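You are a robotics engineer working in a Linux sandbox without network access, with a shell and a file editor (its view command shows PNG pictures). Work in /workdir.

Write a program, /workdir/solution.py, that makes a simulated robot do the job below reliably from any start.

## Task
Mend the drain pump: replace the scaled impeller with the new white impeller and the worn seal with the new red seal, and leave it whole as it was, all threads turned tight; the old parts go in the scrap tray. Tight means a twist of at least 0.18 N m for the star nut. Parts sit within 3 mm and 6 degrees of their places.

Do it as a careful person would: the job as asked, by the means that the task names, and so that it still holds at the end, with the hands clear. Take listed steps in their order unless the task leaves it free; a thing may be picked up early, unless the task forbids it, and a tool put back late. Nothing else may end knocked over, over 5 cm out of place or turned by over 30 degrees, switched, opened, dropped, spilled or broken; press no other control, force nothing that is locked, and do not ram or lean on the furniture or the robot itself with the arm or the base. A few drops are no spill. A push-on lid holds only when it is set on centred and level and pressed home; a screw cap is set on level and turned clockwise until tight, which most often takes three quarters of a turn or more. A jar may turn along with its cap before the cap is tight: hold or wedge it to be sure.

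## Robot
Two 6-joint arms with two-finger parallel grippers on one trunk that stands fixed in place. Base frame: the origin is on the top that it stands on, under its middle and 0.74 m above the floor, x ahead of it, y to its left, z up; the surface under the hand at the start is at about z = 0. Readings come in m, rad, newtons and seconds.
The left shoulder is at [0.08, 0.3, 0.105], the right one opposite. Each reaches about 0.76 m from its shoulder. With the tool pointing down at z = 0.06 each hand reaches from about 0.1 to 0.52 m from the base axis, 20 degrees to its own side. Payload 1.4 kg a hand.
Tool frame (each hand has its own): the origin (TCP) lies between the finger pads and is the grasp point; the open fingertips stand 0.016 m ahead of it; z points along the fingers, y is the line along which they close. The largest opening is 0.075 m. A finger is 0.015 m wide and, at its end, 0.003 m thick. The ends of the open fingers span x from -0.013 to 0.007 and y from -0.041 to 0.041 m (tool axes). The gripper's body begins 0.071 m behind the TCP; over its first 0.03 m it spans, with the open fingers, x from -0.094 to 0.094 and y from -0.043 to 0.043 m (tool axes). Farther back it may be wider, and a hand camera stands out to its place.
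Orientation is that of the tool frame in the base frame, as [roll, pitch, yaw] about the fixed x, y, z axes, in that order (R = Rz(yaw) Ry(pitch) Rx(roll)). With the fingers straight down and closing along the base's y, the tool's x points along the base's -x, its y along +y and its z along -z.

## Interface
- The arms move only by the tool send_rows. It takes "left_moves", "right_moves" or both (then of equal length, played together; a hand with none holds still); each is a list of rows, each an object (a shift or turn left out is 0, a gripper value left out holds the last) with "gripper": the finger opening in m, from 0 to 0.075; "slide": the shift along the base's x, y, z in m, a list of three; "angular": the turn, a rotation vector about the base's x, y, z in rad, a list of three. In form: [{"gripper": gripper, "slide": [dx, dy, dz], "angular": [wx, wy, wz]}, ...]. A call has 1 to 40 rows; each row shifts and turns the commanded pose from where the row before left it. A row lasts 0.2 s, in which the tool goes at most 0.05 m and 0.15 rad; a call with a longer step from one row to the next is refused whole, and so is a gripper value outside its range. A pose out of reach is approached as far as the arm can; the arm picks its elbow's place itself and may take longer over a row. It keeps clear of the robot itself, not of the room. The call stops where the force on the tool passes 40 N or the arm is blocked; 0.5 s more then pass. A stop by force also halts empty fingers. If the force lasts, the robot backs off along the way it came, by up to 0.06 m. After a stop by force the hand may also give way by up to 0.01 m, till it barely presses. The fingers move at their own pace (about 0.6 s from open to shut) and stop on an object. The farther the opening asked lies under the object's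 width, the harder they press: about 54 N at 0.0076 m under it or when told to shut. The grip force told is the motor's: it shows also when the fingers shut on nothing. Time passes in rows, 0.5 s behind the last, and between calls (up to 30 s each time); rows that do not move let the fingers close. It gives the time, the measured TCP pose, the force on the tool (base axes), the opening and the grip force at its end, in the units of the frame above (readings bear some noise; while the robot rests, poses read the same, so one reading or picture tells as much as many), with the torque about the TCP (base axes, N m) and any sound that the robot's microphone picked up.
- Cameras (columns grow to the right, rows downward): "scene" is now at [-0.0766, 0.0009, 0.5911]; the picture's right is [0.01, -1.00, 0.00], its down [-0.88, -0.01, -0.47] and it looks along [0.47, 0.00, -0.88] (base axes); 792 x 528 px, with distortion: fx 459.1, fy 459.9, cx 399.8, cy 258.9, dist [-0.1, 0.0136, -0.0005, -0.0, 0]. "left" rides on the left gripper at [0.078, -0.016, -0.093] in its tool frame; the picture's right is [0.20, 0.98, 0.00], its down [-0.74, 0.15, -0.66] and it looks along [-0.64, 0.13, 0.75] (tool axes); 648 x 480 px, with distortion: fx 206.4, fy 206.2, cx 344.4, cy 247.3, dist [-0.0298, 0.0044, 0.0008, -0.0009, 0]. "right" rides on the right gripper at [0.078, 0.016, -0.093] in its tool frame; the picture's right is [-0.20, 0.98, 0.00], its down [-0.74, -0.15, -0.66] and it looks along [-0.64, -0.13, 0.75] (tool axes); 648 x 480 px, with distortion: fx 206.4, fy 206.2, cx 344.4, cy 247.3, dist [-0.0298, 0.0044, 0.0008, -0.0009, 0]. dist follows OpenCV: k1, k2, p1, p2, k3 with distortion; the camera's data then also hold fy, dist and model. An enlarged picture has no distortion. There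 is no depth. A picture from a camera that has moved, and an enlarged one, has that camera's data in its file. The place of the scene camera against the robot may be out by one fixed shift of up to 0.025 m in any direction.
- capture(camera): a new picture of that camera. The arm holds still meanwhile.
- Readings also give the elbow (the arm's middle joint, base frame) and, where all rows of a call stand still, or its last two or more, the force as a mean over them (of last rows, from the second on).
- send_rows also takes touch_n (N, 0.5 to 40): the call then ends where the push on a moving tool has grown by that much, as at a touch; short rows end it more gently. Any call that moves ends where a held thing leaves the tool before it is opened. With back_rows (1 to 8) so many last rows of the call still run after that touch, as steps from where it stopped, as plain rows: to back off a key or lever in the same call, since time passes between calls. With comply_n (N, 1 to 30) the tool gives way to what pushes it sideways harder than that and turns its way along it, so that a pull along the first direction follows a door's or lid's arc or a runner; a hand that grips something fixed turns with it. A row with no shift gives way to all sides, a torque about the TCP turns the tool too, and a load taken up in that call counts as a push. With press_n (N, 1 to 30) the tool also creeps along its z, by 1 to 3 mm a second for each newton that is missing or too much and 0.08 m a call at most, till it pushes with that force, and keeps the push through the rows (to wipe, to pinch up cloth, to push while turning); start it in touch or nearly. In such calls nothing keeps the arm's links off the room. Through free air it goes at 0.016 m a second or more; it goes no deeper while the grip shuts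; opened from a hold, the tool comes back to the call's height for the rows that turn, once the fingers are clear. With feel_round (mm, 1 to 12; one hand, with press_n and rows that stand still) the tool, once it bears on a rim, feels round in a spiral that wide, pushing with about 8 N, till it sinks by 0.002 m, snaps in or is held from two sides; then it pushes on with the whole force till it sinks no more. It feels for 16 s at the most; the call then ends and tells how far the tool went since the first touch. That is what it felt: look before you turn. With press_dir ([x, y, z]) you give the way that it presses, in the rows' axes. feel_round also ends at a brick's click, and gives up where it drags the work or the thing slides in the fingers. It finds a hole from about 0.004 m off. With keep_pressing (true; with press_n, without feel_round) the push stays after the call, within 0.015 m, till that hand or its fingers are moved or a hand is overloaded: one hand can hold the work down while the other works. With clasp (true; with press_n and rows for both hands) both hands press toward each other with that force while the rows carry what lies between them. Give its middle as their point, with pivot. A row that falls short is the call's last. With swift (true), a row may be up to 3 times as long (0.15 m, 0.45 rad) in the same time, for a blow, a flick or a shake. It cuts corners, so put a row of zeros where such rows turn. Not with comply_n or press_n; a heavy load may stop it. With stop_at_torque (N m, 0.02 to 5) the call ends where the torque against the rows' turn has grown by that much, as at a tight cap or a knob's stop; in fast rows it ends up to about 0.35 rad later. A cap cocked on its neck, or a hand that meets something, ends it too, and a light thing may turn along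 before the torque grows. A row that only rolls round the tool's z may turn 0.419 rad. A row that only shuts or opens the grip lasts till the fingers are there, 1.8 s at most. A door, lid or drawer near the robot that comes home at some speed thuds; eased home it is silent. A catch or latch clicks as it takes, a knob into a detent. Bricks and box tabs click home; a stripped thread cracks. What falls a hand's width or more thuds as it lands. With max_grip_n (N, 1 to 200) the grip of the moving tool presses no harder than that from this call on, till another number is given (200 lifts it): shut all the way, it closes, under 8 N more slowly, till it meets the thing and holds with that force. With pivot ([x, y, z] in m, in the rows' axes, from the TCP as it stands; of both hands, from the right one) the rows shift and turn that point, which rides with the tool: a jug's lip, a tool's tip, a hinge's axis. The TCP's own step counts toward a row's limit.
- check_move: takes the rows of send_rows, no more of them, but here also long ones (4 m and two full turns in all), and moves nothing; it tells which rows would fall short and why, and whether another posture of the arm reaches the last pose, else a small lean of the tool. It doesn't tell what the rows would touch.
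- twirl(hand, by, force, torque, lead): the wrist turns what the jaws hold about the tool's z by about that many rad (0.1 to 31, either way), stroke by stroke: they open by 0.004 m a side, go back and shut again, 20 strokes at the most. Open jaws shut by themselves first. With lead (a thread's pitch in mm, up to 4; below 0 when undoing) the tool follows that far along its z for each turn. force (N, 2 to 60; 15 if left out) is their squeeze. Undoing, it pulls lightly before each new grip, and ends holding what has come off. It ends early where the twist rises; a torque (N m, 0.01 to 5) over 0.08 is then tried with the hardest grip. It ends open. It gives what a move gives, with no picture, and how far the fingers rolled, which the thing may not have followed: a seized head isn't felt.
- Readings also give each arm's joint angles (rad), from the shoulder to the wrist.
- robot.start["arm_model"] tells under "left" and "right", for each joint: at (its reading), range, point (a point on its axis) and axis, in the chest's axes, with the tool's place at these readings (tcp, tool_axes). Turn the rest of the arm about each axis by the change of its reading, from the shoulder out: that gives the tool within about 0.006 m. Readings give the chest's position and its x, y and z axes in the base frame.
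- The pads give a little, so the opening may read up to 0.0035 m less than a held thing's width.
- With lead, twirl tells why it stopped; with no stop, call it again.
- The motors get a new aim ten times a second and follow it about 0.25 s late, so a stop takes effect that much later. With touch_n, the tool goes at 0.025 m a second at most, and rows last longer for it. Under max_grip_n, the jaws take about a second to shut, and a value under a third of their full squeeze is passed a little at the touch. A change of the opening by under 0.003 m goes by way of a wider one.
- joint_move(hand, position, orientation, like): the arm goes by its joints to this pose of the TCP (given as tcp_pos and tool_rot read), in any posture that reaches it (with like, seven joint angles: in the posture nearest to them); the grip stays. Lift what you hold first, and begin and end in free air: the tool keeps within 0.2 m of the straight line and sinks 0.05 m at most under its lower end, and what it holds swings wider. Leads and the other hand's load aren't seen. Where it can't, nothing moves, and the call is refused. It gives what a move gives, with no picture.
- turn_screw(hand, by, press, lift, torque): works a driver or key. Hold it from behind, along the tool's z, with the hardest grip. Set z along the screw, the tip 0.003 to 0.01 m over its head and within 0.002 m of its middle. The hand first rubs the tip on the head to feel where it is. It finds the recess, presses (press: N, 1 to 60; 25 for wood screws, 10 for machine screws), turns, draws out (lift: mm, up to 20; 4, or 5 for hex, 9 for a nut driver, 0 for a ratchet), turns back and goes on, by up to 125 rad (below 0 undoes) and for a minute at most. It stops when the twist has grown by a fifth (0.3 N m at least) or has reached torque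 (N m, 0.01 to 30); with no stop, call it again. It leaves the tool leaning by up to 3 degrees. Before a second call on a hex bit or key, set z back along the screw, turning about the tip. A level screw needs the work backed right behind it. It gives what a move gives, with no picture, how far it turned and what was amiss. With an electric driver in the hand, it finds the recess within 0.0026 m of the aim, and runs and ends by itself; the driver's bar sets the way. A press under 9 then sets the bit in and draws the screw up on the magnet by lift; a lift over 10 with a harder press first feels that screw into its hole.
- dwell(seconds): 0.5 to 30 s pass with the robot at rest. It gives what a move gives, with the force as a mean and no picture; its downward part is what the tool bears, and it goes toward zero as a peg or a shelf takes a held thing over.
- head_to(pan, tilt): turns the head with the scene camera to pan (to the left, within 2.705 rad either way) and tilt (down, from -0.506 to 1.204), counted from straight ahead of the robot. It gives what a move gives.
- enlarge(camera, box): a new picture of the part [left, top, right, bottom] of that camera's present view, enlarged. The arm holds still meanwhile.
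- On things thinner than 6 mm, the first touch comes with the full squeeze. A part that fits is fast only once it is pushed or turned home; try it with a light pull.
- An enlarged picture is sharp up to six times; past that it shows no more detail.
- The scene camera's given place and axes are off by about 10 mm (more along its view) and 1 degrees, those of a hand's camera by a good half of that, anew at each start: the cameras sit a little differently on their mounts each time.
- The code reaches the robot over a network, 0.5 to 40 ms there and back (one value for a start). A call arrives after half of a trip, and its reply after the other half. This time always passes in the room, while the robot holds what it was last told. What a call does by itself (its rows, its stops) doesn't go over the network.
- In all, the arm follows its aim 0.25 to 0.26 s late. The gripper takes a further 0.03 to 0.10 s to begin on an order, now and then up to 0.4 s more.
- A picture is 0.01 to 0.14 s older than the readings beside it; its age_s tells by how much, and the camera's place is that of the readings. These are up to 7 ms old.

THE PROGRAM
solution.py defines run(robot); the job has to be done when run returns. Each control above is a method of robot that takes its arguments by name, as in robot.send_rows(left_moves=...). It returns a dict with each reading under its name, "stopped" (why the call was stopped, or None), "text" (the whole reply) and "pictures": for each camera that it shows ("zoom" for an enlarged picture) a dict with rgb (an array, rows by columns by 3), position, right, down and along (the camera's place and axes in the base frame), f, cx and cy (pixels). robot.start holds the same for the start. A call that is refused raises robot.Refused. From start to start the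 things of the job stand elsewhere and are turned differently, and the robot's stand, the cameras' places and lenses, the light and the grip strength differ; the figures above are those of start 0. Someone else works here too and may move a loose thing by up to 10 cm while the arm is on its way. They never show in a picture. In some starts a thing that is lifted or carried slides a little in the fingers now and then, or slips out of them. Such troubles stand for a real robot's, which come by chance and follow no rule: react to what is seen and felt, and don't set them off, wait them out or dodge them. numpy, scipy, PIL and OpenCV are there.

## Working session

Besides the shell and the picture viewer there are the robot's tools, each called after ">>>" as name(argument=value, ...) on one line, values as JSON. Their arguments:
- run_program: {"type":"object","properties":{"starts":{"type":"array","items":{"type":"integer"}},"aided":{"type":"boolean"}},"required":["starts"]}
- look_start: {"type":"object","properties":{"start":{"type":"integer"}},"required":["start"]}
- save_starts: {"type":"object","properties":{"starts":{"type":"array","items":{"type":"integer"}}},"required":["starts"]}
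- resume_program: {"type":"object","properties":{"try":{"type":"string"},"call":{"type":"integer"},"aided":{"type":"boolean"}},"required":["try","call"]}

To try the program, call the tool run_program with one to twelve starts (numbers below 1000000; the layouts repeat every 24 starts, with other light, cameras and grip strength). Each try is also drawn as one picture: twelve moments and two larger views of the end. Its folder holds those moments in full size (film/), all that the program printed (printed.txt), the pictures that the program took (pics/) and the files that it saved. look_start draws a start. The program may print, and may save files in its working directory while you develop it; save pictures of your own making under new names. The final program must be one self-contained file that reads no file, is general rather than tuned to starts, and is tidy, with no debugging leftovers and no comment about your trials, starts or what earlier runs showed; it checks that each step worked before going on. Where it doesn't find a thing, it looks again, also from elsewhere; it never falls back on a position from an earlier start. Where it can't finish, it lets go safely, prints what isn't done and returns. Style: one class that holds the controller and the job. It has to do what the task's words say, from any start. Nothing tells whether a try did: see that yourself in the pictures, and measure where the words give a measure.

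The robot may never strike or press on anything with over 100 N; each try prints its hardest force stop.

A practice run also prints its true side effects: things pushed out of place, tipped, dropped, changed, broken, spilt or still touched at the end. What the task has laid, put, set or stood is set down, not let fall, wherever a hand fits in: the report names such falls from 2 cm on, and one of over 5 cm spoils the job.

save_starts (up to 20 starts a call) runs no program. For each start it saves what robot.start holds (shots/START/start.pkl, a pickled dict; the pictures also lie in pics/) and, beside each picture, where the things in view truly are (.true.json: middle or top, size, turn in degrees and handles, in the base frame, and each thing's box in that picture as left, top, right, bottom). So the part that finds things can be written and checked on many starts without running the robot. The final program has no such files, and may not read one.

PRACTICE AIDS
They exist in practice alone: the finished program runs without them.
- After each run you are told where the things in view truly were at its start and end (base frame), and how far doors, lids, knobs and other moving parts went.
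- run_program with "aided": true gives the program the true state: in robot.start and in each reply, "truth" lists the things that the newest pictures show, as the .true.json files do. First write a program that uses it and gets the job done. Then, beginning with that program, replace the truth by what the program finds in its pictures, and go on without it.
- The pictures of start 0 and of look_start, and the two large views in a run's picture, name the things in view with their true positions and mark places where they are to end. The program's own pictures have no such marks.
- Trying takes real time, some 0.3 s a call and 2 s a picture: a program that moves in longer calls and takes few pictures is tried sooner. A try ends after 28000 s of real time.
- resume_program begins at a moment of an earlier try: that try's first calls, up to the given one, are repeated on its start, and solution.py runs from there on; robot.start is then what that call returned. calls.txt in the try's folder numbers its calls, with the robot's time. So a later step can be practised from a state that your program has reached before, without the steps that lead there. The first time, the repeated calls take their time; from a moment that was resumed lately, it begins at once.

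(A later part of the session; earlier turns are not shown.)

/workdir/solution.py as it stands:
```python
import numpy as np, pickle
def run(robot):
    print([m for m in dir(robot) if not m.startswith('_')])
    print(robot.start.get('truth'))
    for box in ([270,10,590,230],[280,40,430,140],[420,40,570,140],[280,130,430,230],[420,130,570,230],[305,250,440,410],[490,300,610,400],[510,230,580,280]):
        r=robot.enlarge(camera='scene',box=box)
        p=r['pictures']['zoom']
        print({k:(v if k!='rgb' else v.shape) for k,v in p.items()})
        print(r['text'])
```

>>> run_program(starts=[16], aided=true)

```text
start 16: the program ran to its end; ended at 0 s after 8 calls; force stops 0; side effects: none; picture: runs/003_start16/film.png
truly, at the start (base frame, m): white impeller middle [0.337, -0.19, 0.027], turned 72.0 degrees; red seal middle [0.174, -0.225, 0.021], turned -115.0 degrees; pump housing middle [0.167, 0.05, 0.091], turned -90.0 degrees; clamp ring middle [0.2, 0.05, 0.097], turned -90.0 degrees; star nut middle [0.243, 0.05, 0.105], turned -90.0 degrees; star nut middle [0.156, 0.1, 0.105], turned -90.0 degrees; star nut middle [0.156, 0.0, 0.105], turned -90.0 degrees; worn seal middle [0.185, 0.05, 0.058], turned -90.0 degrees; scrap top [0.278, 0.341, 0.004], turned -72.0 degrees; scrap tray middle [0.278, 0.341, 0.015], turned -72.0 degrees; bench meter middle [0.49, -0.41, 0.045], turned -90.0 degrees; second bench meter range knob middle [0.363, -0.471, 0.05], turned to 0.0 degrees (shut 0.0, open 180.0); spares block middle [0.188, -0.196, 0.011], turned -115.0 degrees; pump leaflet middle [0.502, -0.004, 0.133], turned -85.0 degrees; notebook middle [0.505, -0.694, 0.007], turned -95.0 degrees
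truly, at the end (base frame, m): white impeller middle [0.337, -0.19, 0.027], turned 72.0 degrees; red seal middle [0.174, -0.225, 0.021], turned -115.0 degrees; pump housing middle [0.167, 0.05, 0.091], turned -90.0 degrees; clamp ring middle [0.2, 0.05, 0.097], turned -90.0 degrees; star nut middle [0.243, 0.05, 0.105], turned -90.0 degrees; star nut middle [0.156, 0.1, 0.105], turned -90.0 degrees; star nut middle [0.156, 0.0, 0.105], turned -90.0 degrees; worn seal middle [0.185, 0.05, 0.058], turned -90.0 degrees; scrap top [0.278, 0.341, 0.004], turned -72.0 degrees; scrap tray middle [0.278, 0.341, 0.015], turned -72.0 degrees; bench meter middle [0.49, -0.41, 0.045], turned -90.0 degrees; second bench meter range knob middle [0.363, -0.471, 0.05], turned to 0.0 degrees (shut 0.0, open 180.0); spares block middle [0.188, -0.196, 0.011], turned -115.0 degrees; pump leaflet middle [0.502, -0.004, 0.133], turned -85.0 degrees; notebook middle [0.505, -0.694, 0.007], turned -95.0 degrees
truly, parts that move: second bench meter range knob turns from 0 (shut) to 180 (open) degrees: 0 at the start, 0 to 0 on the way, 0 at the end
5.0, 'tilt': 0, 'foot_top_z': [0.0, 0.013]}]
{'position': array([-0.0688,  0.0063,  0.5981]), 'right': array([ 0.0681, -0.9977,  0.    ]), 'down': array([-0.839 , -0.0573, -0.5411]), 'along': array([ 0.5399,  0.0369, -0.8409]), 'f': 1065.7, 'cx': 322.8, 'cy': 589.1, 'age_s': 0.021, 'rgb': (524, 792, 3)}
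2.27 times; it has an f, cx and cy of its own
{'position': array([-0.0688,  0.0063,  0.5981]), 'right': array([ 0.0681, -0.9977,  0.    ]), 'down': array([-0.839 , -0.0573, -0.5411]), 'along': array([ 0.5399,  0.0369, -0.8409]), 'f': 2339.1, 'cx': 625.7, 'cy': 1118.0, 'age_s': 0.051, 'rgb': (524, 792, 3)}
4.97 times; it has an f, cx and cy of its own
{'position': array([-0.0688,  0.0063,  0.5981]), 'right': array([ 0.0681, -0.9977,  0.    ]), 'down': array([-0.839 , -0.0573, -0.5411]), 'along': array([ 0.5399,  0.0369, -0.8409]), 'f': 2302.5, 'cx': -85.8, 'cy': 1108.3, 'age_s': 0.048, 'rgb': (524, 792, 3)}
4.90 times; it has an f, cx and cy of its own
{'position': array([-0.0688,  0.0063,  0.5981]), 'right': array([ 0.0681, -0.9977,  0.    ]), 'down': array([-0.839 , -0.0573, -0.5411]), 'along': array([ 0.5399,  0.0369, -0.8409]), 'f': 2424.6, 'cx': 630.7, 'cy': 672.5, 'age_s': 0.021, 'rgb': (524, 792, 3)}
5.16 times; it has an f, cx and cy of its own
{'position': array([-0.0688,  0.0063,  0.5981]), 'right': array([ 0.0681, -0.9977,  0.    ]), 'down': array([-0.839 , -0.0573, -0.5411]), 'along': array([ 0.5399,  0.0369, -0.8409]), 'f': 2404.8, 'cx': -100.3, 'cy': 671.3, 'age_s': 0.028, 'rgb': (524, 792, 3)}
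5.11 times; it has an f, cx and cy of its own
{'position': array([-0.0688,  0.0063,  0.5981]), 'right': array([ 0.0681, -0.9977,  0.    ]), 'down': array([-0.839 , -0.0573, -0.5411]), 'along': array([ 0.5399,  0.0369, -0.8409]), 'f': 1520.1, 'cx': 485.8, 'cy': 28.7, 'age_s': 0.024, 'rgb': (524, 792, 3)}
3.23 times; it has an f, cx and cy of its own
{'position': array([-0.0688,  0.0063,  0.5981]), 'right': array([ 0.0681, -0.9977,  0.    ]), 'down': array([-0.839 , -0.0573, -0.5411]), 'along': array([ 0.5399,  0.0369, -0.8409]), 'f': 2368.3, 'cx': -378.1, 'cy': -207.8, 'age_s': 0.031, 'rgb': (524, 792, 3)}
5.04 times; it has an f, cx and cy of its own
{'position': array([-0.0688,  0.0063,  0.5981]), 'right': array([ 0.0681, -0.9977,  0.    ]), 'down': array([-0.839 , -0.0573, -0.5411]), 'along': array([ 0.5399,  0.0369, -0.8409]), 'f': 4858.2, 'cx': -1122.1, 'cy': 302.1, 'age_s': 0.038, 'rgb': (524, 792, 3)}
10.33 times; it has an f, cx and cy of its own
```

```bash
cd /workdir; ls runs/003_start16 runs/003_start16/pics; head -c 600 runs/003_start16/printed.txt; cat runs/003_start16/calls.txt; python3 -c "
from PIL import Image
import glob
f=sorted(glob.glob('runs/003_start16/pics/*zoom.png'))
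print(f)
W=Image.new('RGB',(792*2,524*2))
for i in range(4): W.paste(Image.open(f[i+1]),((i%2)*792,(i//2)*524))
W.save('v/a.png')
W=Image.new('RGB',(792*2,524))
for i in range(2): W.paste(Image.open(f[i+5]),((i%2)*792,(i//2)*524))
W.save('v/b.png')
"
```

```text
runs/003_start16:
calls.txt
film
film.png
pics
printed.txt
solution.py

runs/003_start16/pics:
000_left.json
000_left.png
000_right.json
000_right.png
000_scene.json
000_scene.png
001_zoom.json
001_zoom.png
002_zoom.json
002_zoom.png
003_zoom.json
003_zoom.png
004_zoom.json
004_zoom.png
005_zoom.json
005_zoom.png
006_zoom.json
006_zoom.png
007_zoom.json
007_zoom.png
008_zoom.json
008_zoom.png
['Refused', 'start']
[{'name': 'white impeller', 'centre': [0.337, -0.19, 0.027], 'size': [0.038, 0.038, 0.054], 'yaw': 72.0, 'tilt': 0, 'foot_top_z': [0.0, 0.054]}, {'name': 'red seal', 'centre': [0.174, -0.225, 0.021], 'size': [0.057, 0.057, 0.005], 'yaw': -115.0, 'tilt': 0, 'foot_top_z': [0.018, 0.023]}, {'name': 'pump housing', 'centre': [0.167, 0.05, 0.091], 'size': [0.057, 0.094, 0.061], 'yaw': -90.0, 'tilt': 0, 'foot_top_z': [0.061, 0.122]}, {'name': 'clamp ring', 'centre': [0.2, 0.05, 0.097], 'size': [0.12, 0.107, 0.018], 'yaw': -90.0, 'tilt': 0, 'foot_top_z': [0.088, 0.106]}, {'name':1 0.1 s enlarge
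2 0.1 s enlarge
3 0.1 s enlarge
4 0.2 s enlarge
5 0.2 s enlarge
6 0.2 s enlarge
7 0.3 s enlarge
8 0.3 s enlarge
['runs/003_start16/pics/001_zoom.png', 'runs/003_start16/pics/002_zoom.png', 'runs/003_start16/pics/003_zoom.png', 'runs/003_start16/pics/004_zoom.png', 'runs/003_start16/pics/005_zoom.png', 'runs/003_start16/pics/006_zoom.png', 'runs/003_start16/pics/007_zoom.png', 'runs/003_start16/pics/008_zoom.png']
```

View /workdir/v/a.png

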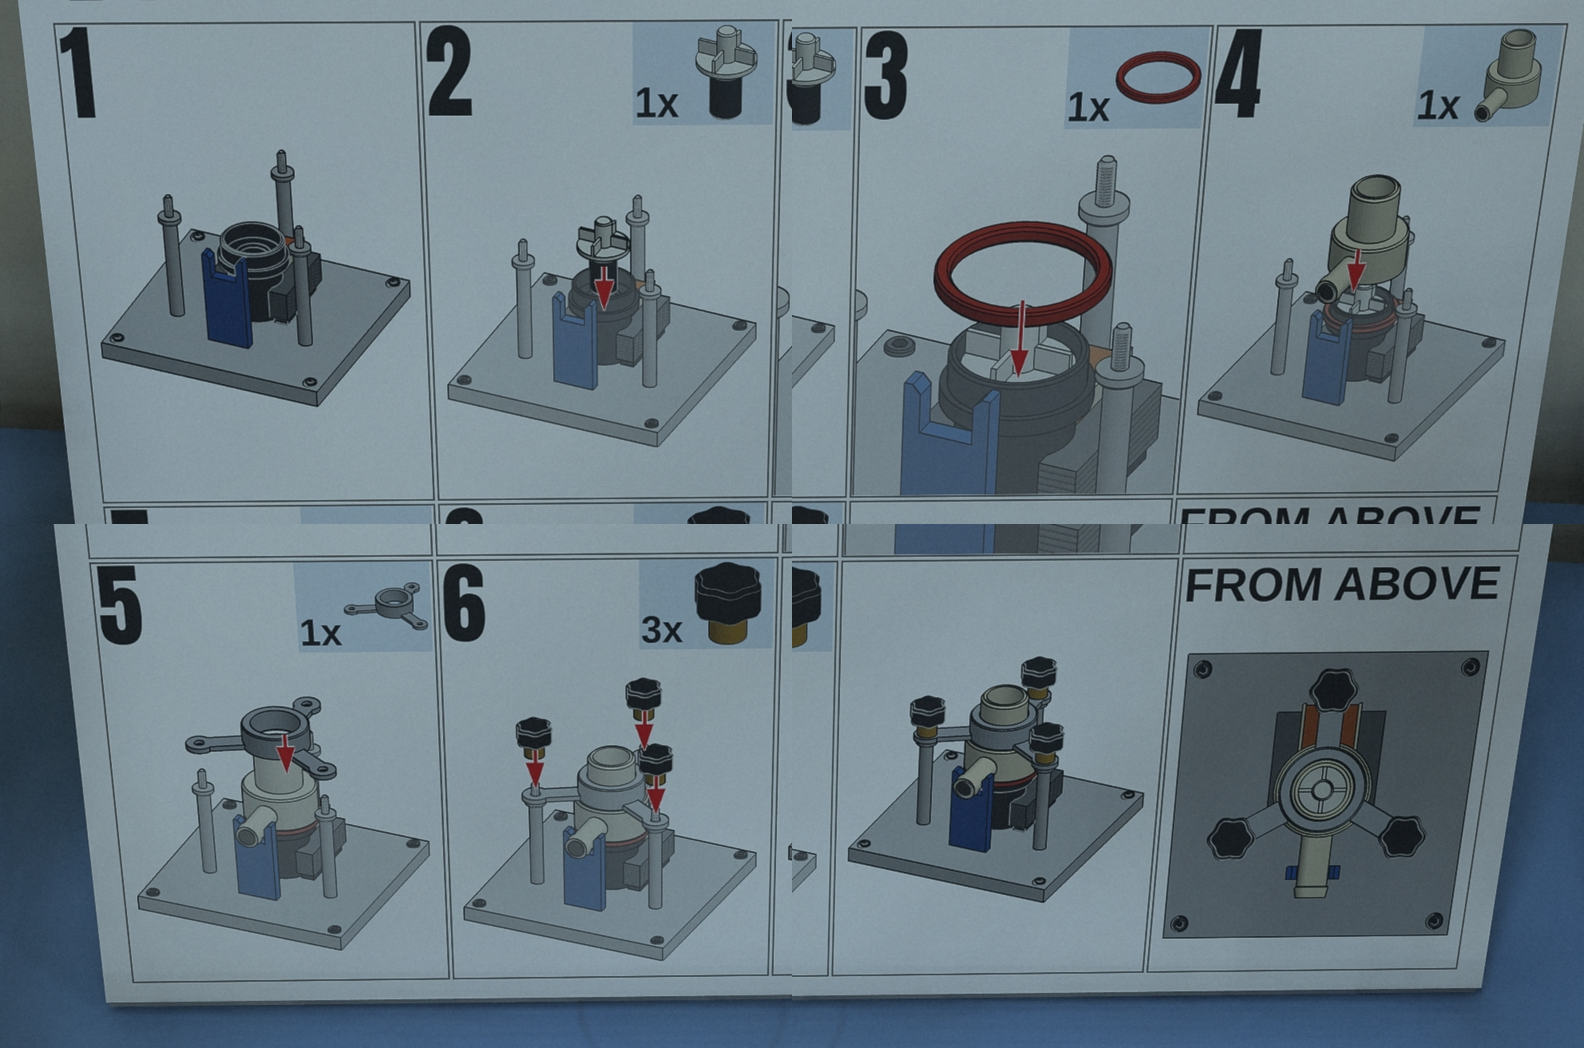

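View /workdir/v/b.png

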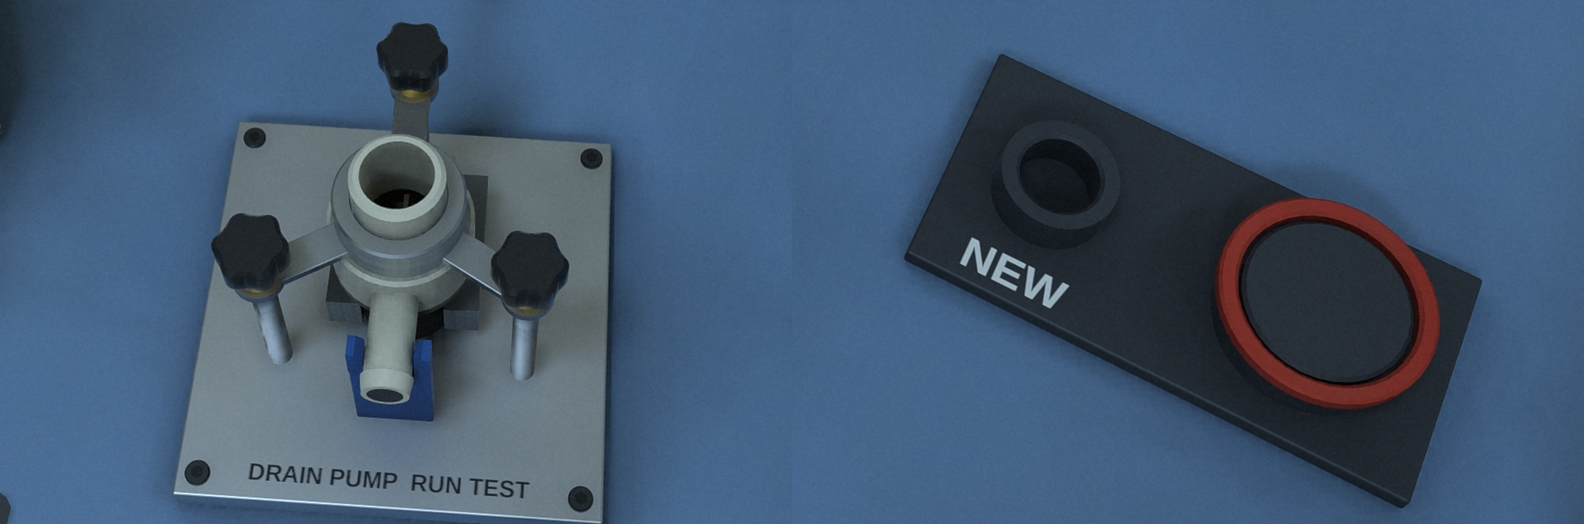

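```bash
cd /workdir; mkdir -p dev; cat > dev/kin.py <<'EOF'
import numpy as np
from scipy.spatial.transform import Rotation as Rot
def rv(v): return Rot.from_rotvec(v).as_matrix()
def logr(R): return Rot.from_matrix(R).as_rotvec()
def rpy(a): return Rot.from_euler('xyz',a).as_matrix()
DOWN=np.diag([-1.,1,-1])
class Kin:
    def __init__(s,start,side):
        m=start['arm_model'][side]; idx=[0,1,3,4,5,6]
        c=np.array(start['chest position'])
        s.at=np.array(m['at'])[idx]; s.rng=np.array(m['range'])[idx]
        s.pt=np.array(m['point'])[idx]+c; s.ax=np.array(m['axis'])[idx]; s.ax/=np.linalg.norm(s.ax,axis=1)[:,None]
        s.p0=np.array(m['tcp'])+c
        u,_,v=np.linalg.svd(np.array(m['tool_axes']).T); s.R0=u@v
    def fk(s,q,jac=False):
        R=np.eye(3); t=np.zeros(3); A=[];P=[]
        for i in range(6):
            A.append(R@s.ax[i]); P.append(R@s.pt[i]+t)
            Ri=rv(s.ax[i]*(q[i]-s.at[i])); t=t+R@(s.pt[i]-Ri@s.pt[i]); R=R@Ri
        p=R@s.p0+t; Rt=R@s.R0
        if not jac: return p,Rt
        A=np.array(A);P=np.array(P)
        return p,Rt,np.vstack([np.cross(A,p-P).T,A.T])
    def ik(s,p,R,q0=None,n=40):
        q=np.array(s.at if q0 is None else q0,float)
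        for _ in range(n):
            pp,RR,J=s.fk(q,True); e=np.r_[p-pp,logr(R@RR.T)]
            if np.abs(e).max()<1e-6: break
            W=np.array([1,1,1,.2,.2,.2]); Jw=J*W[:,None]
            dq=np.linalg.solve(Jw.T@Jw+1e-5*np.eye(6),Jw.T@(e*W))
            q=q+dq/max(1,np.abs(dq).max()/.4)
        return q,np.abs(e).max()
    def margin(s,q): return np.minimum(q-s.rng[:,0],s.rng[:,1]-q).min()
EOF
cat > /tmp/t.py <<'EOF'
import sys; sys.path.insert(0,'dev')
from kin import *
import pickle
st=pickle.load(open('shots/0/start.pkl','rb'))
k=Kin(st,'left')
print(k.fk(k.at), rpy(st['left_tool_rot']))
for roll in (0,60,100):
 for tilt in (0,15):
  print('roll',roll,'tilt',tilt)
  for z in (0.02,0.06,0.11,0.13,0.15,0.17,0.2):
    ok=[]
    q=None
    for r in np.arange(0.05,0.65,0.01):
        R=rv([0,-np.radians(tilt),0])@rv([0,0,np.radians(roll)])@DOWN
        q,e=k.ik(np.array([0.06+r,0.3,z]),R)
        if e<1e-4 and k.margin(q)>0: ok.append(r)
    print('  ',z,np.round([min(ok),max(ok)],2) if ok else None)
EOF
python3 /tmp/t.py; pip list 2>/dev/null | head -40
```

```text
(array([0.3064, 0.2971, 0.1281]), array([[-0.99991328, -0.00138269, -0.01309676],
       [-0.00131718,  0.99998659, -0.00500892],
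       [ 0.01310351, -0.00499124, -0.99990169]])) [[-0.99990073 -0.00167092 -0.0139904 ]
 [-0.0015925   0.99998297 -0.00561491]
 [ 0.01399954 -0.00559208 -0.99988636]]
roll 0 tilt 0
   0.02 [0.05 0.46]
   0.06 [0.05 0.44]
   0.11 [0.05 0.4 ]
   0.13 [0.07 0.37]
   0.15 [0.11 0.34]
   0.17 [0.16 0.29]
   0.2 None
roll 0 tilt 15
   0.02 [0.05 0.53]
   0.06 [0.05 0.51]
   0.11 [0.05 0.49]
   0.13 [0.06 0.47]
   0.15 [0.07 0.46]
   0.17 [0.09 0.44]
   0.2 [0.13 0.4 ]
roll 60 tilt 0
   0.02 [0.05 0.48]
   0.06 [0.05 0.46]
   0.11 [0.06 0.42]
   0.13 [0.09 0.39]
   0.15 [0.12 0.36]
   0.17 [0.17 0.31]
   0.2 None
roll 60 tilt 15
   0.02 [0.05 0.55]
   0.06 [0.05 0.53]
   0.11 [0.06 0.51]
   0.13 [0.07 0.5 ]
   0.15 [0.09 0.48]
   0.17 [0.11 0.46]
   0.2 [0.14 0.43]
roll 100 tilt 0
   0.02 [0.05 0.51]
   0.06 [0.05 0.49]
   0.11 [0.09 0.45]
   0.13 [0.12 0.42]
   0.15 [0.15 0.39]
   0.17 [0.2  0.34]
   0.2 None
roll 100 tilt 15
   0.02 [0.05 0.58]
   0.06 [0.05 0.56]
   0.11 [0.08 0.54]
   0.13 [0.1  0.53]
   0.15 [0.11 0.52]
   0.17 [0.13 0.5 ]
   0.2 [0.16 0.47]
```

```bash
cd /workdir; cat > dev/base.py <<'EOF'
import pickle
class B:
    def __init__(s,robot):
        s.r=robot; s.last=robot.start; s.log=[]; s.kin={h:Kin(robot.start,h) for h in('left','right')} if 'arm_model' in robot.start else None
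        s.cmd={h:s.pose(h) for h in('left','right')}
    def pose(s,h): return np.array(s.last[h+'_tcp_pos']),rpy(s.last[h+'_tool_rot'])
    def q(s,h): return np.array(s.last[h+'_joint angles'])[[0,1,3,4,5,6]]
    def call(s,name,tag='',**k):
        r=getattr(s.r,name)(**k)
        if 'left_tcp_pos' in r or 'right_tcp_pos' in r: s.last={**s.last,**r}
        s.log.append(dict(name=name,tag=tag,k=k,r={a:b for a,b in r.items()if a!='pictures'},pics={c:{a:b for a,b in p.items() if a!='rgb'} for c,p in r.get('pictures',{}).items()},state={a:b for a,b in s.last.items() if a not in('pictures','text','truth','arm_model')},cmd=dict(s.cmd)))
        return r
    def save(s): pickle.dump(s.log,open('log.pkl','wb'))
    def go(s,h,p,R,step=.03,rest=0,grip=None,**k):
        p0,R0=s.cmd[h]; d=np.array(p)-p0; w=logr(R@R0.T)
        n=int(max(1,np.ceil(np.linalg.norm(d)/step),np.ceil(np.linalg.norm(w)/.12)))
        rows=[dict(slide=(d/n).tolist(),angular=(w/n).tolist()) for _ in range(n)]+[dict(slide=[0,0,0]) for _ in range(rest)]
        if grip is not None: rows[0]['gripper']=grip
        s.cmd[h]=(np.array(p,float),R)
        r=s.call('send_rows',**{h+'_moves':rows},**k)
        return r
    def show(s,h,t=''):
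        p,R=s.pose(h); pc,Rc=s.cmd[h]
        print(t,'t=%.1f'%s.last['clock'],'p',np.round(p*1e3,1),'err',np.round((p-pc)*1e3,1),np.round(np.degrees(logr(R@Rc.T)),2),'F',s.last[h+'_ft_force'],'M',s.last[h+'_moment'],'w',s.last[h+'_gripper_width'],s.last['stopped'])
EOF
cat > dev/e1.py <<'EOF'
def run(robot):
    b=B(robot)
    try:
        h='left'
        p,R=b.pose(h)
        r=b.go(h,p+[0,0,.03],DOWN); print(r['text'],list(r['pictures'])); b.show(h)
        for i in range(3):
            b.go(h,b.cmd[h][0],DOWN); b.show(h,'zero')
        r=b.call('capture',camera='left'); print(r['text'],list(r.keys()))
        b.call('enlarge',camera='left',box=[200,120,500,342])
        b.go(h,b.cmd[h][0],DOWN,grip=0.0,rest=4);b.show(h,'shut')
        b.call('enlarge',camera='left',box=[200,120,500,342])
        b.go(h,b.cmd[h][0],DOWN,grip=0.03,rest=4);b.show(h,'30')
        b.call('enlarge',camera='left',box=[200,120,500,342])
        b.go(h,b.cmd[h][0],DOWN,grip=0.075,rest=4)
        az=np.arctan2(-.3,.125)
        Rw=rv([0,0,az])@DOWN
        b.go(h,[.25,.1,.165],Rw);b.show(h)
        b.go(h,[.185,0,.16],Rw);b.show(h)
        b.call('capture',camera='left')
        b.call('enlarge',camera='left',box=[180,20,520,272])
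        for ax in range(3):
            for sg,n in((1,8),(-1,10)):
                for i in range(n):
                    d=np.zeros(3);d[ax]=sg*.001
                    b.go(h,b.cmd[h][0]+d,Rw);b.show(h,'ax%d'%ax)
        for a in(-1.2,-.6,.6,1.2):
            b.go(h,[.185,0,.16],rv([0,0,a])@Rw);b.show(h)
            b.call('capture',camera='left')
    finally: b.save()
EOF
cat dev/kin.py dev/base.py dev/e1.py > solution.py
```

```text
(no output)
```

>>> run_program(starts=[0])

```text
start 0: the program ran to its end; ended at 59 s after 77 calls; force stops 0; side effects: none; picture: runs/004_start0/film.png
truly, at the start (base frame, m): white impeller middle [0.254, -0.384, 0.027], turned 33.0 degrees; red seal middle [0.315, -0.257, 0.021], turned -66.0 degrees; pump housing middle [0.167, 0.0, 0.091], turned -90.0 degrees; clamp ring middle [0.2, 0.0, 0.097], turned -90.0 degrees; star nut middle [0.243, 0.0, 0.105], turned -90.0 degrees; star nut middle [0.156, 0.05, 0.105], turned -90.0 degrees; star nut middle [0.156, -0.05, 0.105], turned -90.0 degrees; worn seal middle [0.185, 0.0, 0.058], turned -90.0 degrees; scrap top [0.262, 0.326, 0.004], turned -112.0 degrees; scrap tray middle [0.262, 0.326, 0.015], turned -112.0 degrees; spares block middle [0.302, -0.228, 0.011], turned -66.0 degrees; bench meter middle [0.49, -0.46, 0.045], turned -90.0 degrees; second bench meter range knob middle [0.363, -0.521, 0.05], turned to 0.0 degrees (shut 0.0, open 180.0); pump leaflet middle [0.486, 0.123, 0.133], turned -83.0 degrees
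truly, at the end (base frame, m): white impeller middle [0.254, -0.384, 0.027], turned 33.0 degrees; red seal middle [0.315, -0.257, 0.021], turned -66.0 degrees; pump housing middle [0.167, 0.0, 0.091], turned -90.0 degrees; clamp ring middle [0.2, 0.0, 0.097], turned -90.0 degrees; star nut middle [0.243, 0.0, 0.105], turned -90.0 degrees; star nut middle [0.156, 0.05, 0.105], turned -90.0 degrees; star nut middle [0.156, -0.05, 0.105], turned -90.0 degrees; scaled impeller middle [0.185, 0.0, 0.053], turned -90.0 degrees; worn seal middle [0.185, 0.0, 0.058], turned -90.0 degrees; scrap top [0.262, 0.326, 0.004], turned -112.0 degrees; spares block middle [0.302, -0.228, 0.011], turned -66.0 degrees; bench meter middle [0.49, -0.46, 0.045], turned -90.0 degrees; second bench meter range knob middle [0.363, -0.521, 0.05], turned to 0.0 degrees (shut 0.0, open 180.0); pump leaflet middle [0.486, 0.123, 0.133], turned -83.0 degrees; scrap tray middle [0.262, 0.326, 0.015], turned -112.0 degrees
truly, parts that move: second bench meter range knob turns from 0 (shut) to 180 (open) degrees: 0 at the start, 0 to 0 on the way, 0 at the end
 -0.03] F [0.2, 0.1, -0.1] M [-0.01, 0.0, -0.01] w 0.0749 None
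ax2 t=40.8 p [183.1  -1.2 160. ] err [ 0.1  0.8 -4. ] [-0.29  0.1  -0.03] F [0.0, 0.7, -0.1] M [0.0, 0.01, -0.01] w 0.0749 None
ax2 t=41.5 p [183.7  -0.8 159.9] err [ 0.7  1.2 -5.1] [-0.29  0.1  -0.03] F [0.2, 1.6, -0.3] M [0.01, -0.02, 0.01] w 0.0749 None
ax2 t=42.3 p [183.6  -1.  159.9] err [ 0.6  1.  -6.1] [-0.3  -0.03 -0.03] F [-0.1, -0.7, 0.5] M [0.01, 0.02, -0.02] w 0.0749 None
ax2 t=43.0 p [183.7  -0.8 160.1] err [ 0.7  1.2 -6.9] [-0.3  -0.03 -0.03] F [0.4, -0.1, -0.5] M [-0.04, 0.0, -0.01] w 0.0749 None
ax2 t=43.7 p [183.3  -1.  160.2] err [ 0.3  1.  -7.8] [-0.3  -0.03 -0.15] F [1.2, -0.7, 0.3] M [-0.03, -0.01, 0.03] w 0.0749 None
ax2 t=44.4 p [183.7  -0.8 160.2] err [ 0.7  1.2 -6.8] [-0.3  -0.03 -0.03] F [0.6, -0.2, 0.2] M [0.03, -0.03, 0.01] w 0.0749 None
ax2 t=45.1 p [184.   -1.1 160.2] err [ 1.   0.9 -5.8] [-0.41 -0.07  0.08] F [0.6, -1.5, 0.6] M [0.06, 0.03, -0.02] w 0.0749 None
ax2 t=45.8 p [182.8  -1.3 160.3] err [-0.2  0.7 -4.7] [-0.3  -0.03 -0.15] F [0.0, -0.6, 0.9] M [0.01, 0.0, 0.0] w 0.0749 None
ax2 t=46.5 p [182.9  -1.4 160.2] err [-0.1  0.6 -3.8] [-0.3  -0.03 -0.15] F [0.1, -0.3, 0.6] M [-0.03, 0.01, -0.02] w 0.0749 None
ax2 t=47.3 p [183.   -1.  159.1] err [ 0.   1.  -3.9] [-0.19  0.02 -0.15] F [0.6, 0.3, 0.2] M [0.0, 0.0, 0.01] w 0.0749 None
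ax2 t=48.0 p [182.6  -0.7 157.6] err [-0.4  1.3 -4.4] [-0.04  0.08 -0.09] F [0.8, -0.7, 0.3] M [-0.02, 0.05, -0.01] w 0.0749 None
ax2 t=48.7 p [183.   -1.  157.4] err [ 0.   1.  -3.6] [-0.14  0.04 -0.03] F [0.7, -0.3, -0.7] M [0.0, 0.0, -0.03] w 0.0749 None
ax2 t=49.4 p [182.9  -1.1 156.2] err [-0.1  0.9 -3.8] [-0.14  0.04 -0.09] F [0.5, -0.5, 0.2] M [0.01, 0.05, 0.02] w 0.0749 None
ax2 t=50.1 p [183.1  -0.7 154.5] err [ 0.1  1.3 -4.5] [-0.04  0.08 -0.03] F [0.6, -0.8, 1.4] M [0.03, -0.02, -0.01] w 0.0749 None
ax2 t=50.8 p [182.8  -1.4 154.2] err [-0.2  0.6 -3.8] [-0.14  0.04 -0.09] F [0.1, -1.3, 0.5] M [0.03, 0.0, -0.04] w 0.0749 None
 t=53.3 p [186.2   1.3 155.9] err [ 1.2  1.3 -4.1] [ 0.15 -0.02  0.42] F [-1.5, 1.4, -1.5] M [0.0, -0.03, 0.04] w 0.0749 None
 t=55.1 p [184.2   0.3 156.3] err [-0.8  0.3 -3.7] [-0.39  0.12 -0.55] F [-1.7, 2.2, -1.6] M [-0.03, 0.01, 0.02] w 0.0749 None
 t=57.6 p [183.9   0.5 155.6] err [-1.1  0.5 -4.4] [ 0.11 -0.21 -0.26] F [0.4, -1.9, 2.0] M [0.03, 0.01, 0.0] w 0.0749 None
 t=59.3 p [184.9   1.3 155.8] err [-0.1  1.3 -4.2] [ 0.32 -0.17 -0.48] F [-0.1, -0.2, -0.5] M [-0.02, -0.01, -0.02] w 0.0749 None
```

```bash
cd /workdir; R=runs/004_start0; head -n 75 $R/printed.txt | cut -c1-110; ls $R $R/pics | tr '\n' ' '
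```

```text
clock: 0.8
left_tcp_pos: [0.3074, 0.2967, 0.156]
left_tool_rot: [3.142, -0.002, 3.141]
left_ft_force: [-1.2, 0.0, -1.6]
left_moment: [0.0, -0.09, 0.01]
left_gripper_width: 0.0749
left_gripper_force: 0.0
left_joint angles: [0.012, 0.08, 0.0, 1.618, 1.443, 1.571, 0.012]
left_elbow: [0.1009, 0.299, 0.3679]
right_tcp_pos: [0.3985, -0.2963, 0.1196]
right_tool_rot: [3.136, -0.032, 3.14]
right_ft_force: [0.6, 1.7, 0.4]
right_moment: [0.01, 0.0, 0.01]
right_gripper_width: 0.0749
right_gripper_force: 0.1
right_joint angles: [0.007, 0.464, 0.0, 1.279, 1.429, 1.566, 0.009]
right_elbow: [0.198, -0.2991, 0.3409]
left joints allow a turn about the tool's z of: [2.094, -2.094]
chest position: [0.0001, 0.0002, 0.1048]
chest axes: [[1.0, 0.0, 0.0], [0.0, 1.0, 0.0], [0.0, 0.0, 1.0]]
head pan, tilt: [0.01, 1.08] []
 t=0.8 p [307.4 296.7 156. ] err [ 1.  -0.1 -2.1] [-0.02  0.11 -0.03] F [-1.2, 0.0, -1.6] M [0.0, -0.09, 0.01]
zero t=1.5 p [307.9 296.7 155.9] err [ 1.5 -0.1 -2.2] [-0.02  0.   -0.03] F [-0.5, 0.1, -0.5] M [-0.01, -0.02,
zero t=2.2 p [307.9 296.7 155.9] err [ 1.5 -0.1 -2.2] [-0.02  0.   -0.03] F [-0.1, 0.5, -1.2] M [-0.01, 0.01, 
zero t=2.9 p [307.9 296.7 155.9] err [ 1.5 -0.1 -2.2] [-0.02  0.   -0.03] F [-0.3, 0.2, -0.9] M [-0.02, 0.01, 
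taken ['stopped', 'text', 'taken', 'pictures']
shut t=4.8 p [308.2 297.  156.9] err [ 1.8  0.2 -1.2] [ 0.03 -0.11  0.09] F [-0.7, 0.0, 0.2] M [0.02, -0.02, 0
30 t=6.6 p [308.3 297.  156.9] err [ 1.9  0.2 -1.2] [ 0.03 -0.11  0.09] F [0.3, 0.5, -0.3] M [0.0, -0.05, -0.0
 t=10.8 p [250.6 103.8 165.8] err [0.6 3.8 0.8] [-0.44 -0.28  0.25] F [-1.8, 0.9, -2.2] M [-0.02, 0.02, -0.01]
 t=12.1 p [186.7  -0.4 159.6] err [ 1.7 -0.4 -0.4] [-0.45  0.04 -0.03] F [-0.7, 2.8, -1.5] M [-0.06, 0.02, -0.
ax0 t=12.9 p [186.6  -0.9 159.6] err [ 0.6 -0.9 -0.4] [-0.61 -0.03 -0.03] F [-0.4, 0.3, -1.0] M [-0.01, 0.01, 
ax0 t=13.6 p [187.2  -1.1 160.2] err [ 0.2 -1.1  0.2] [-0.71 -0.07 -0.03] F [0.4, 0.9, -0.5] M [-0.01, -0.01, 
ax0 t=14.3 p [188.   -1.1 159.5] err [ 0.  -1.1 -0.5] [-0.56 -0.01  0.08] F [0.0, 0.8, -1.1] M [0.01, 0.04, -0
ax0 t=15.0 p [188.5  -1.1 159.7] err [-0.5 -1.1 -0.3] [-0.66 -0.05  0.08] F [-0.7, -0.2, 0.2] M [-0.02, 0.0, 0
ax0 t=15.7 p [188.6  -0.5 159.5] err [-1.4 -0.5 -0.5] [-0.34  0.08  0.08] F [-0.9, 0.4, -0.2] M [-0.03, 0.02, 
ax0 t=16.4 p [190.   -1.2 159.4] err [-1.  -1.2 -0.6] [-0.56 -0.01  0.08] F [-1.2, 0.6, 0.8] M [0.0, 0.02, 0.0
ax0 t=17.2 p [191.7  -0.6 159.3] err [-0.3 -0.6 -0.7] [-0.56 -0.01  0.08] F [-0.2, 0.4, 0.0] M [-0.03, 0.01, 0
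ax0 t=17.9 p [191.8  -0.6 159.6] err [-1.2 -0.6 -0.4] [-0.45  0.04  0.08] F [-0.9, 1.4, -0.7] M [-0.01, -0.02,
ax0 t=18.6 p [191.5  -0.9 159.5] err [-0.5 -0.9 -0.5] [-0.56 -0.01  0.08] F [-0.1, 0.4, -0.3] M [0.0, 0.0, 0.0
ax0 t=19.3 p [190.3  -1.3 159.4] err [-0.7 -1.3 -0.6] [-0.5   0.01 -0.15] F [1.1, -1.6, 1.0] M [-0.02, 0.0, 0.
ax0 t=20.0 p [190.4  -1.1 159.2] err [ 0.4 -1.1 -0.8] [-0.4   0.06 -0.03] F [0.5, -0.4, -0.1] M [0.0, -0.01, -
ax0 t=20.7 p [189.5  -1.2 159.3] err [ 0.5 -1.2 -0.7] [-0.4   0.06 -0.03] F [0.6, -1.0, 0.0] M [0.03, -0.01, -
ax0 t=21.4 p [188.3  -1.8 159.5] err [ 0.3 -1.8 -0.5] [-0.4   0.06 -0.03] F [0.4, -0.6, 0.5] M [-0.02, 0.0, -0
ax0 t=22.2 p [188.4  -1.  158.7] err [ 1.4 -1.  -1.3] [-0.29  0.1  -0.09] F [0.5, -0.6, 1.2] M [-0.02, 0.01, -
ax0 t=22.9 p [186.7  -1.6 158.8] err [ 0.7 -1.6 -1.2] [-0.29  0.1  -0.09] F [0.0, -0.8, 0.0] M [-0.03, 0.02, -
ax0 t=23.6 p [185.2  -1.1 158.2] err [ 0.2 -1.1 -1.8] [-0.08  0.19 -0.15] F [0.6, -0.8, -0.1] M [0.0, 0.01, -0
ax0 t=24.3 p [184.8  -0.6 158.7] err [ 0.8 -0.6 -1.3] [-0.08  0.19 -0.03] F [-0.1, -0.8, 0.3] M [-0.04, 0.0, -
ax0 t=25.0 p [182.9  -1.  158. ] err [-0.1 -1.  -2. ] [ 0.03  0.23 -0.15] F [0.1, -0.8, 0.0] M [-0.01, 0.03, -
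ax1 t=25.7 p [ 1.831e+02 -1.000e-01  1.588e+02] err [ 0.1 -1.1 -1.2] [ 0.03  0.23 -0.03] F [1.7, -1.7, 0.4] M 
ax1 t=26.4 p [182.    1.7 159.1] err [-1.  -0.3 -0.9] [ 0.13  0.28 -0.09] F [-0.3, -0.1, -0.7] M [0.01, 0.01, 
ax1 t=27.2 p [182.1   2.5 160. ] err [-0.9 -0.5  0. ] [ 0.03  0.23 -0.03] F [-0.7, 0.0, 0.8] M [-0.03, 0.01, -
ax1 t=27.9 p [182.2   3.2 159.7] err [-0.8 -0.8 -0.3] [ 0.13  0.28 -0.03] F [0.5, -0.5, 0.0] M [-0.04, -0.01, 
ax1 t=28.6 p [182.2   3.2 159.7] err [-0.8 -1.8 -0.3] [ 0.13  0.28 -0.03] F [0.7, -1.0, 0.2] M [-0.02, 0.0, 0.
ax1 t=29.3 p [180.8   6.4 158.4] err [-2.2  0.4 -1.6] [ 0.29  0.34 -0.03] F [0.2, -0.6, 0.0] M [-0.01, 0.02, -
ax1 t=30.0 p [181.3   7.1 158.1] err [-1.7  0.1 -1.9] [0.34 0.37 0.08] F [0.5, -0.5, -0.2] M [0.04, 0.01, 0.03
ax1 t=30.7 p [181.3   7.2 158.1] err [-1.7 -0.8 -1.9] [0.34 0.37 0.08] F [0.3, -0.3, 0.7] M [0.0, 0.04, -0.03]
ax1 t=31.6 p [180.3   7.4 158.2] err [-2.7  0.4 -1.8] [ 0.5   0.43 -0.03] F [-0.4, 2.6, -1.3] M [-0.04, 0.01, 
ax1 t=32.3 p [181.2   7.1 158.7] err [-1.8  1.1 -1.3] [0.29 0.34 0.08] F [-0.3, 0.1, -0.9] M [-0.01, -0.01, -0
ax1 t=33.0 p [181.    4.5 160.2] err [-2.  -0.5  0.2] [-0.18  0.15 -0.15] F [0.3, -0.4, 0.6] M [0.04, 0.03, 0.
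ax1 t=33.7 p [182.    4.1 160.8] err [-1.   0.1  0.8] [-0.24  0.12 -0.03] F [0.1, 1.3, -0.5] M [-0.02, 0.03, -
ax1 t=34.4 p [182.    3.8 160.8] err [-1.   0.8  0.8] [-0.34  0.08 -0.03] F [-0.4, 0.5, -0.7] M [-0.01, 0.03, 
ax1 t=35.1 p [182.6   1.4 160.1] err [-0.4 -0.6  0.1] [-0.34  0.08 -0.03] F [-1.3, 1.6, -2.0] M [0.01, 0.04, -
ax1 t=35.8 p [182.8   0.8 160.4] err [-0.2 -0.2  0.4] [-0.34  0.08 -0.03] F [-0.9, 0.9, -0.3] M [0.01, -0.01, 
ax1 t=36.5 p [182.5   0.3 160.3] err [-0.5  0.3  0.3] [-0.45  0.04 -0.03] F [0.3, -0.2, 0.3] M [0.01, 0.03, 0.
ax1 t=37.3 p [182.7   0.3 159.9] err [-0.3  1.3 -0.1] [-0.34  0.08 -0.03] F [-0.1, -0.2, -0.3] M [-0.03, 0.0, 
ax1 t=38.0 p [182.9  -1.2 159.6] err [-0.1  0.8 -0.4] [-0.29  0.1  -0.03] F [-0.9, 3.0, -1.5] M [-0.01, 0.04, 
ax2 t=38.7 p [183.4  -1.7 159.6] err [ 0.4  0.3 -1.4] [-0.45  0.04 -0.03] F [-1.3, 0.9, -0.6] M [-0.03, 0.02, 
ax2 t=39.4 p [183.3  -1.7 159.7] err [ 0.3  0.3 -2.3] [-0.45  0.04 -0.03] F [-0.3, 0.6, -0.6] M [0.0, 0.0, 0.0
ax2 t=40.1 p [183.1  -1.1 160. ] err [ 0.1  0.9 -3. ] [-0.29  0.1  -0.03] F [0.2, 0.1, -0.1] M [-0.01, 0.0, -0
ax2 t=40.8 p [183.1  -1.2 160. ] err [ 0.1  0.8 -4. ] [-0.29  0.1  -0.03] F [0.0, 0.7, -0.1] M [0.0, 0.01, -0.
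ax2 t=41.5 p [183.7  -0.8 159.9] err [ 0.7  1.2 -5.1] [-0.29  0.1  -0.03] F [0.2, 1.6, -0.3] M [0.01, -0.02, 0
ax2 t=42.3 p [183.6  -1.  159.9] err [ 0.6  1.  -6.1] [-0.3  -0.03 -0.03] F [-0.1, -0.7, 0.5] M [0.01, 0.02, -
ax2 t=43.0 p [183.7  -0.8 160.1] err [ 0.7  1.2 -6.9] [-0.3  -0.03 -0.03] F [0.4, -0.1, -0.5] M [-0.04, 0.0, -
ax2 t=43.7 p [183.3  -1.  160.2] err [ 0.3  1.  -7.8] [-0.3  -0.03 -0.15] F [1.2, -0.7, 0.3] M [-0.03, -0.01, 
ax2 t=44.4 p [183.7  -0.8 160.2] err [ 0.7  1.2 -6.8] [-0.3  -0.03 -0.03] F [0.6, -0.2, 0.2] M [0.03, -0.03, 0
runs/004_start0: calls.txt film film.png log.pkl pics printed.txt solution.py  runs/004_start0/pics: 000_left.json 000_left.png 000_right.json 000_right.png 000_scene.json 000_scene.png 005_left.json 005_left.png 006_zoom.json 006_zoom.png 008_zoom.json 008_zoom.png 011_zoom.json 011_zoom.png 016_left.json 016_left.png 017_zoom.json 017_zoom.png 080_left.json 080_left.png 082_left.json 082_left.png 085_left.json 085_left.png 087_left.json 087_left.png 
```

```bash
cd /workdir; cat > dev/mont.py <<'EOF'
import sys
from PIL import Image, ImageDraw
out=sys.argv[1]; cols=int(sys.argv[2]); sc=float(sys.argv[3]); fs=sys.argv[4:]
ims=[Image.open(f).convert('RGB') for f in fs]
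w=int(max(i.width for i in ims)*sc); h=int(max(i.height for i in ims)*sc)
W=Image.new('RGB',(w*cols,h*((len(ims)+cols-1)//cols)))
for k,i in enumerate(ims):
    i=i.resize((int(i.width*sc),int(i.height*sc)),Image.LANCZOS); ImageDraw.Draw(i).text((3,3),fs[k].split('/')[-1],fill=(255,255,0))
    W.paste(i,((k%cols)*w,(k//cols)*h))
W.save(out)
EOF
P=runs/004_start0/pics; python3 dev/mont.py v/a.png 3 1 $P/006_zoom.png $P/008_zoom.png $P/011_zoom.png $P/016_left.png $P/017_zoom.png $P/080_left.png; cat $P/017_zoom.json; python3 -c "
import pickle
L=pickle.load(open('runs/004_start0/log.pkl','rb'))
for l in L[50:66]: print(l['state']['left_joint angles'],l['r']['text'].split('\n')[-1][:200] if l['r']['text'].split('\n')[-1][:4]!='head' else '', [k for k in l['r'] if k not in L[0]['r']])
print(L[0]['r'].keys())
"
```

```text
{"position": [0.141, 0.0649, 0.253], "right": [0.8264, 0.563, -0.0054], "down": [0.4251, -0.6176, 0.6617], "along": [0.3693, -0.5492, -0.7497], "f": 375.6, "cx": 311.7, "cy": 435.1, "age_s": 0.019}[1.182, 0.396, 0.0, 1.21, 1.534, 1.567, 0.003]  []
[1.18, 0.394, 0.0, 1.21, 1.531, 1.567, 0.003]  []
[1.18, 0.394, 0.0, 1.21, 1.531, 1.567, 0.003]  []
[1.18, 0.394, 0.0, 1.208, 1.534, 1.567, 0.003]  []
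[1.18, 0.394, 0.0, 1.208, 1.534, 1.567, 0.003]  ['left hand out of reach, approached as far as the arm can']
[1.178, 0.394, 0.0, 1.21, 1.534, 1.567, 0.002]  []
[1.18, 0.394, 0.0, 1.21, 1.532, 1.569, 0.003]  []
[1.18, 0.394, 0.0, 1.21, 1.534, 1.569, 0.003]  []
[1.182, 0.393, 0.0, 1.21, 1.532, 1.569, 0.003]  []
[1.18, 0.393, 0.0, 1.21, 1.534, 1.569, 0.003]  []
[1.178, 0.393, 0.0, 1.21, 1.531, 1.569, 0.003]  []
[1.182, 0.393, 0.0, 1.21, 1.532, 1.569, 0.005]  []
[1.182, 0.393, 0.0, 1.21, 1.532, 1.569, 0.005]  []
[1.182, 0.393, 0.0, 1.215, 1.529, 1.569, 0.003]  []
[1.182, 0.393, 0.0, 1.223, 1.525, 1.569, 0.005]  []
[1.182, 0.393, 0.0, 1.223, 1.524, 1.569, 0.003]  []
dict_keys(['stopped', 'text', 'clock', 'left_tcp_pos', 'left_tool_rot', 'left_ft_force', 'left_moment', 'left_gripper_width', 'left_gripper_force', 'left_joint angles', 'left_elbow', 'right_tcp_pos', 'right_tool_rot', 'right_ft_force', 'right_moment', 'right_gripper_width', 'right_gripper_force', 'right_joint angles', 'right_elbow', "left joints allow a turn about the tool's z of", 'chest position', 'chest axes', 'head pan, tilt'])
```

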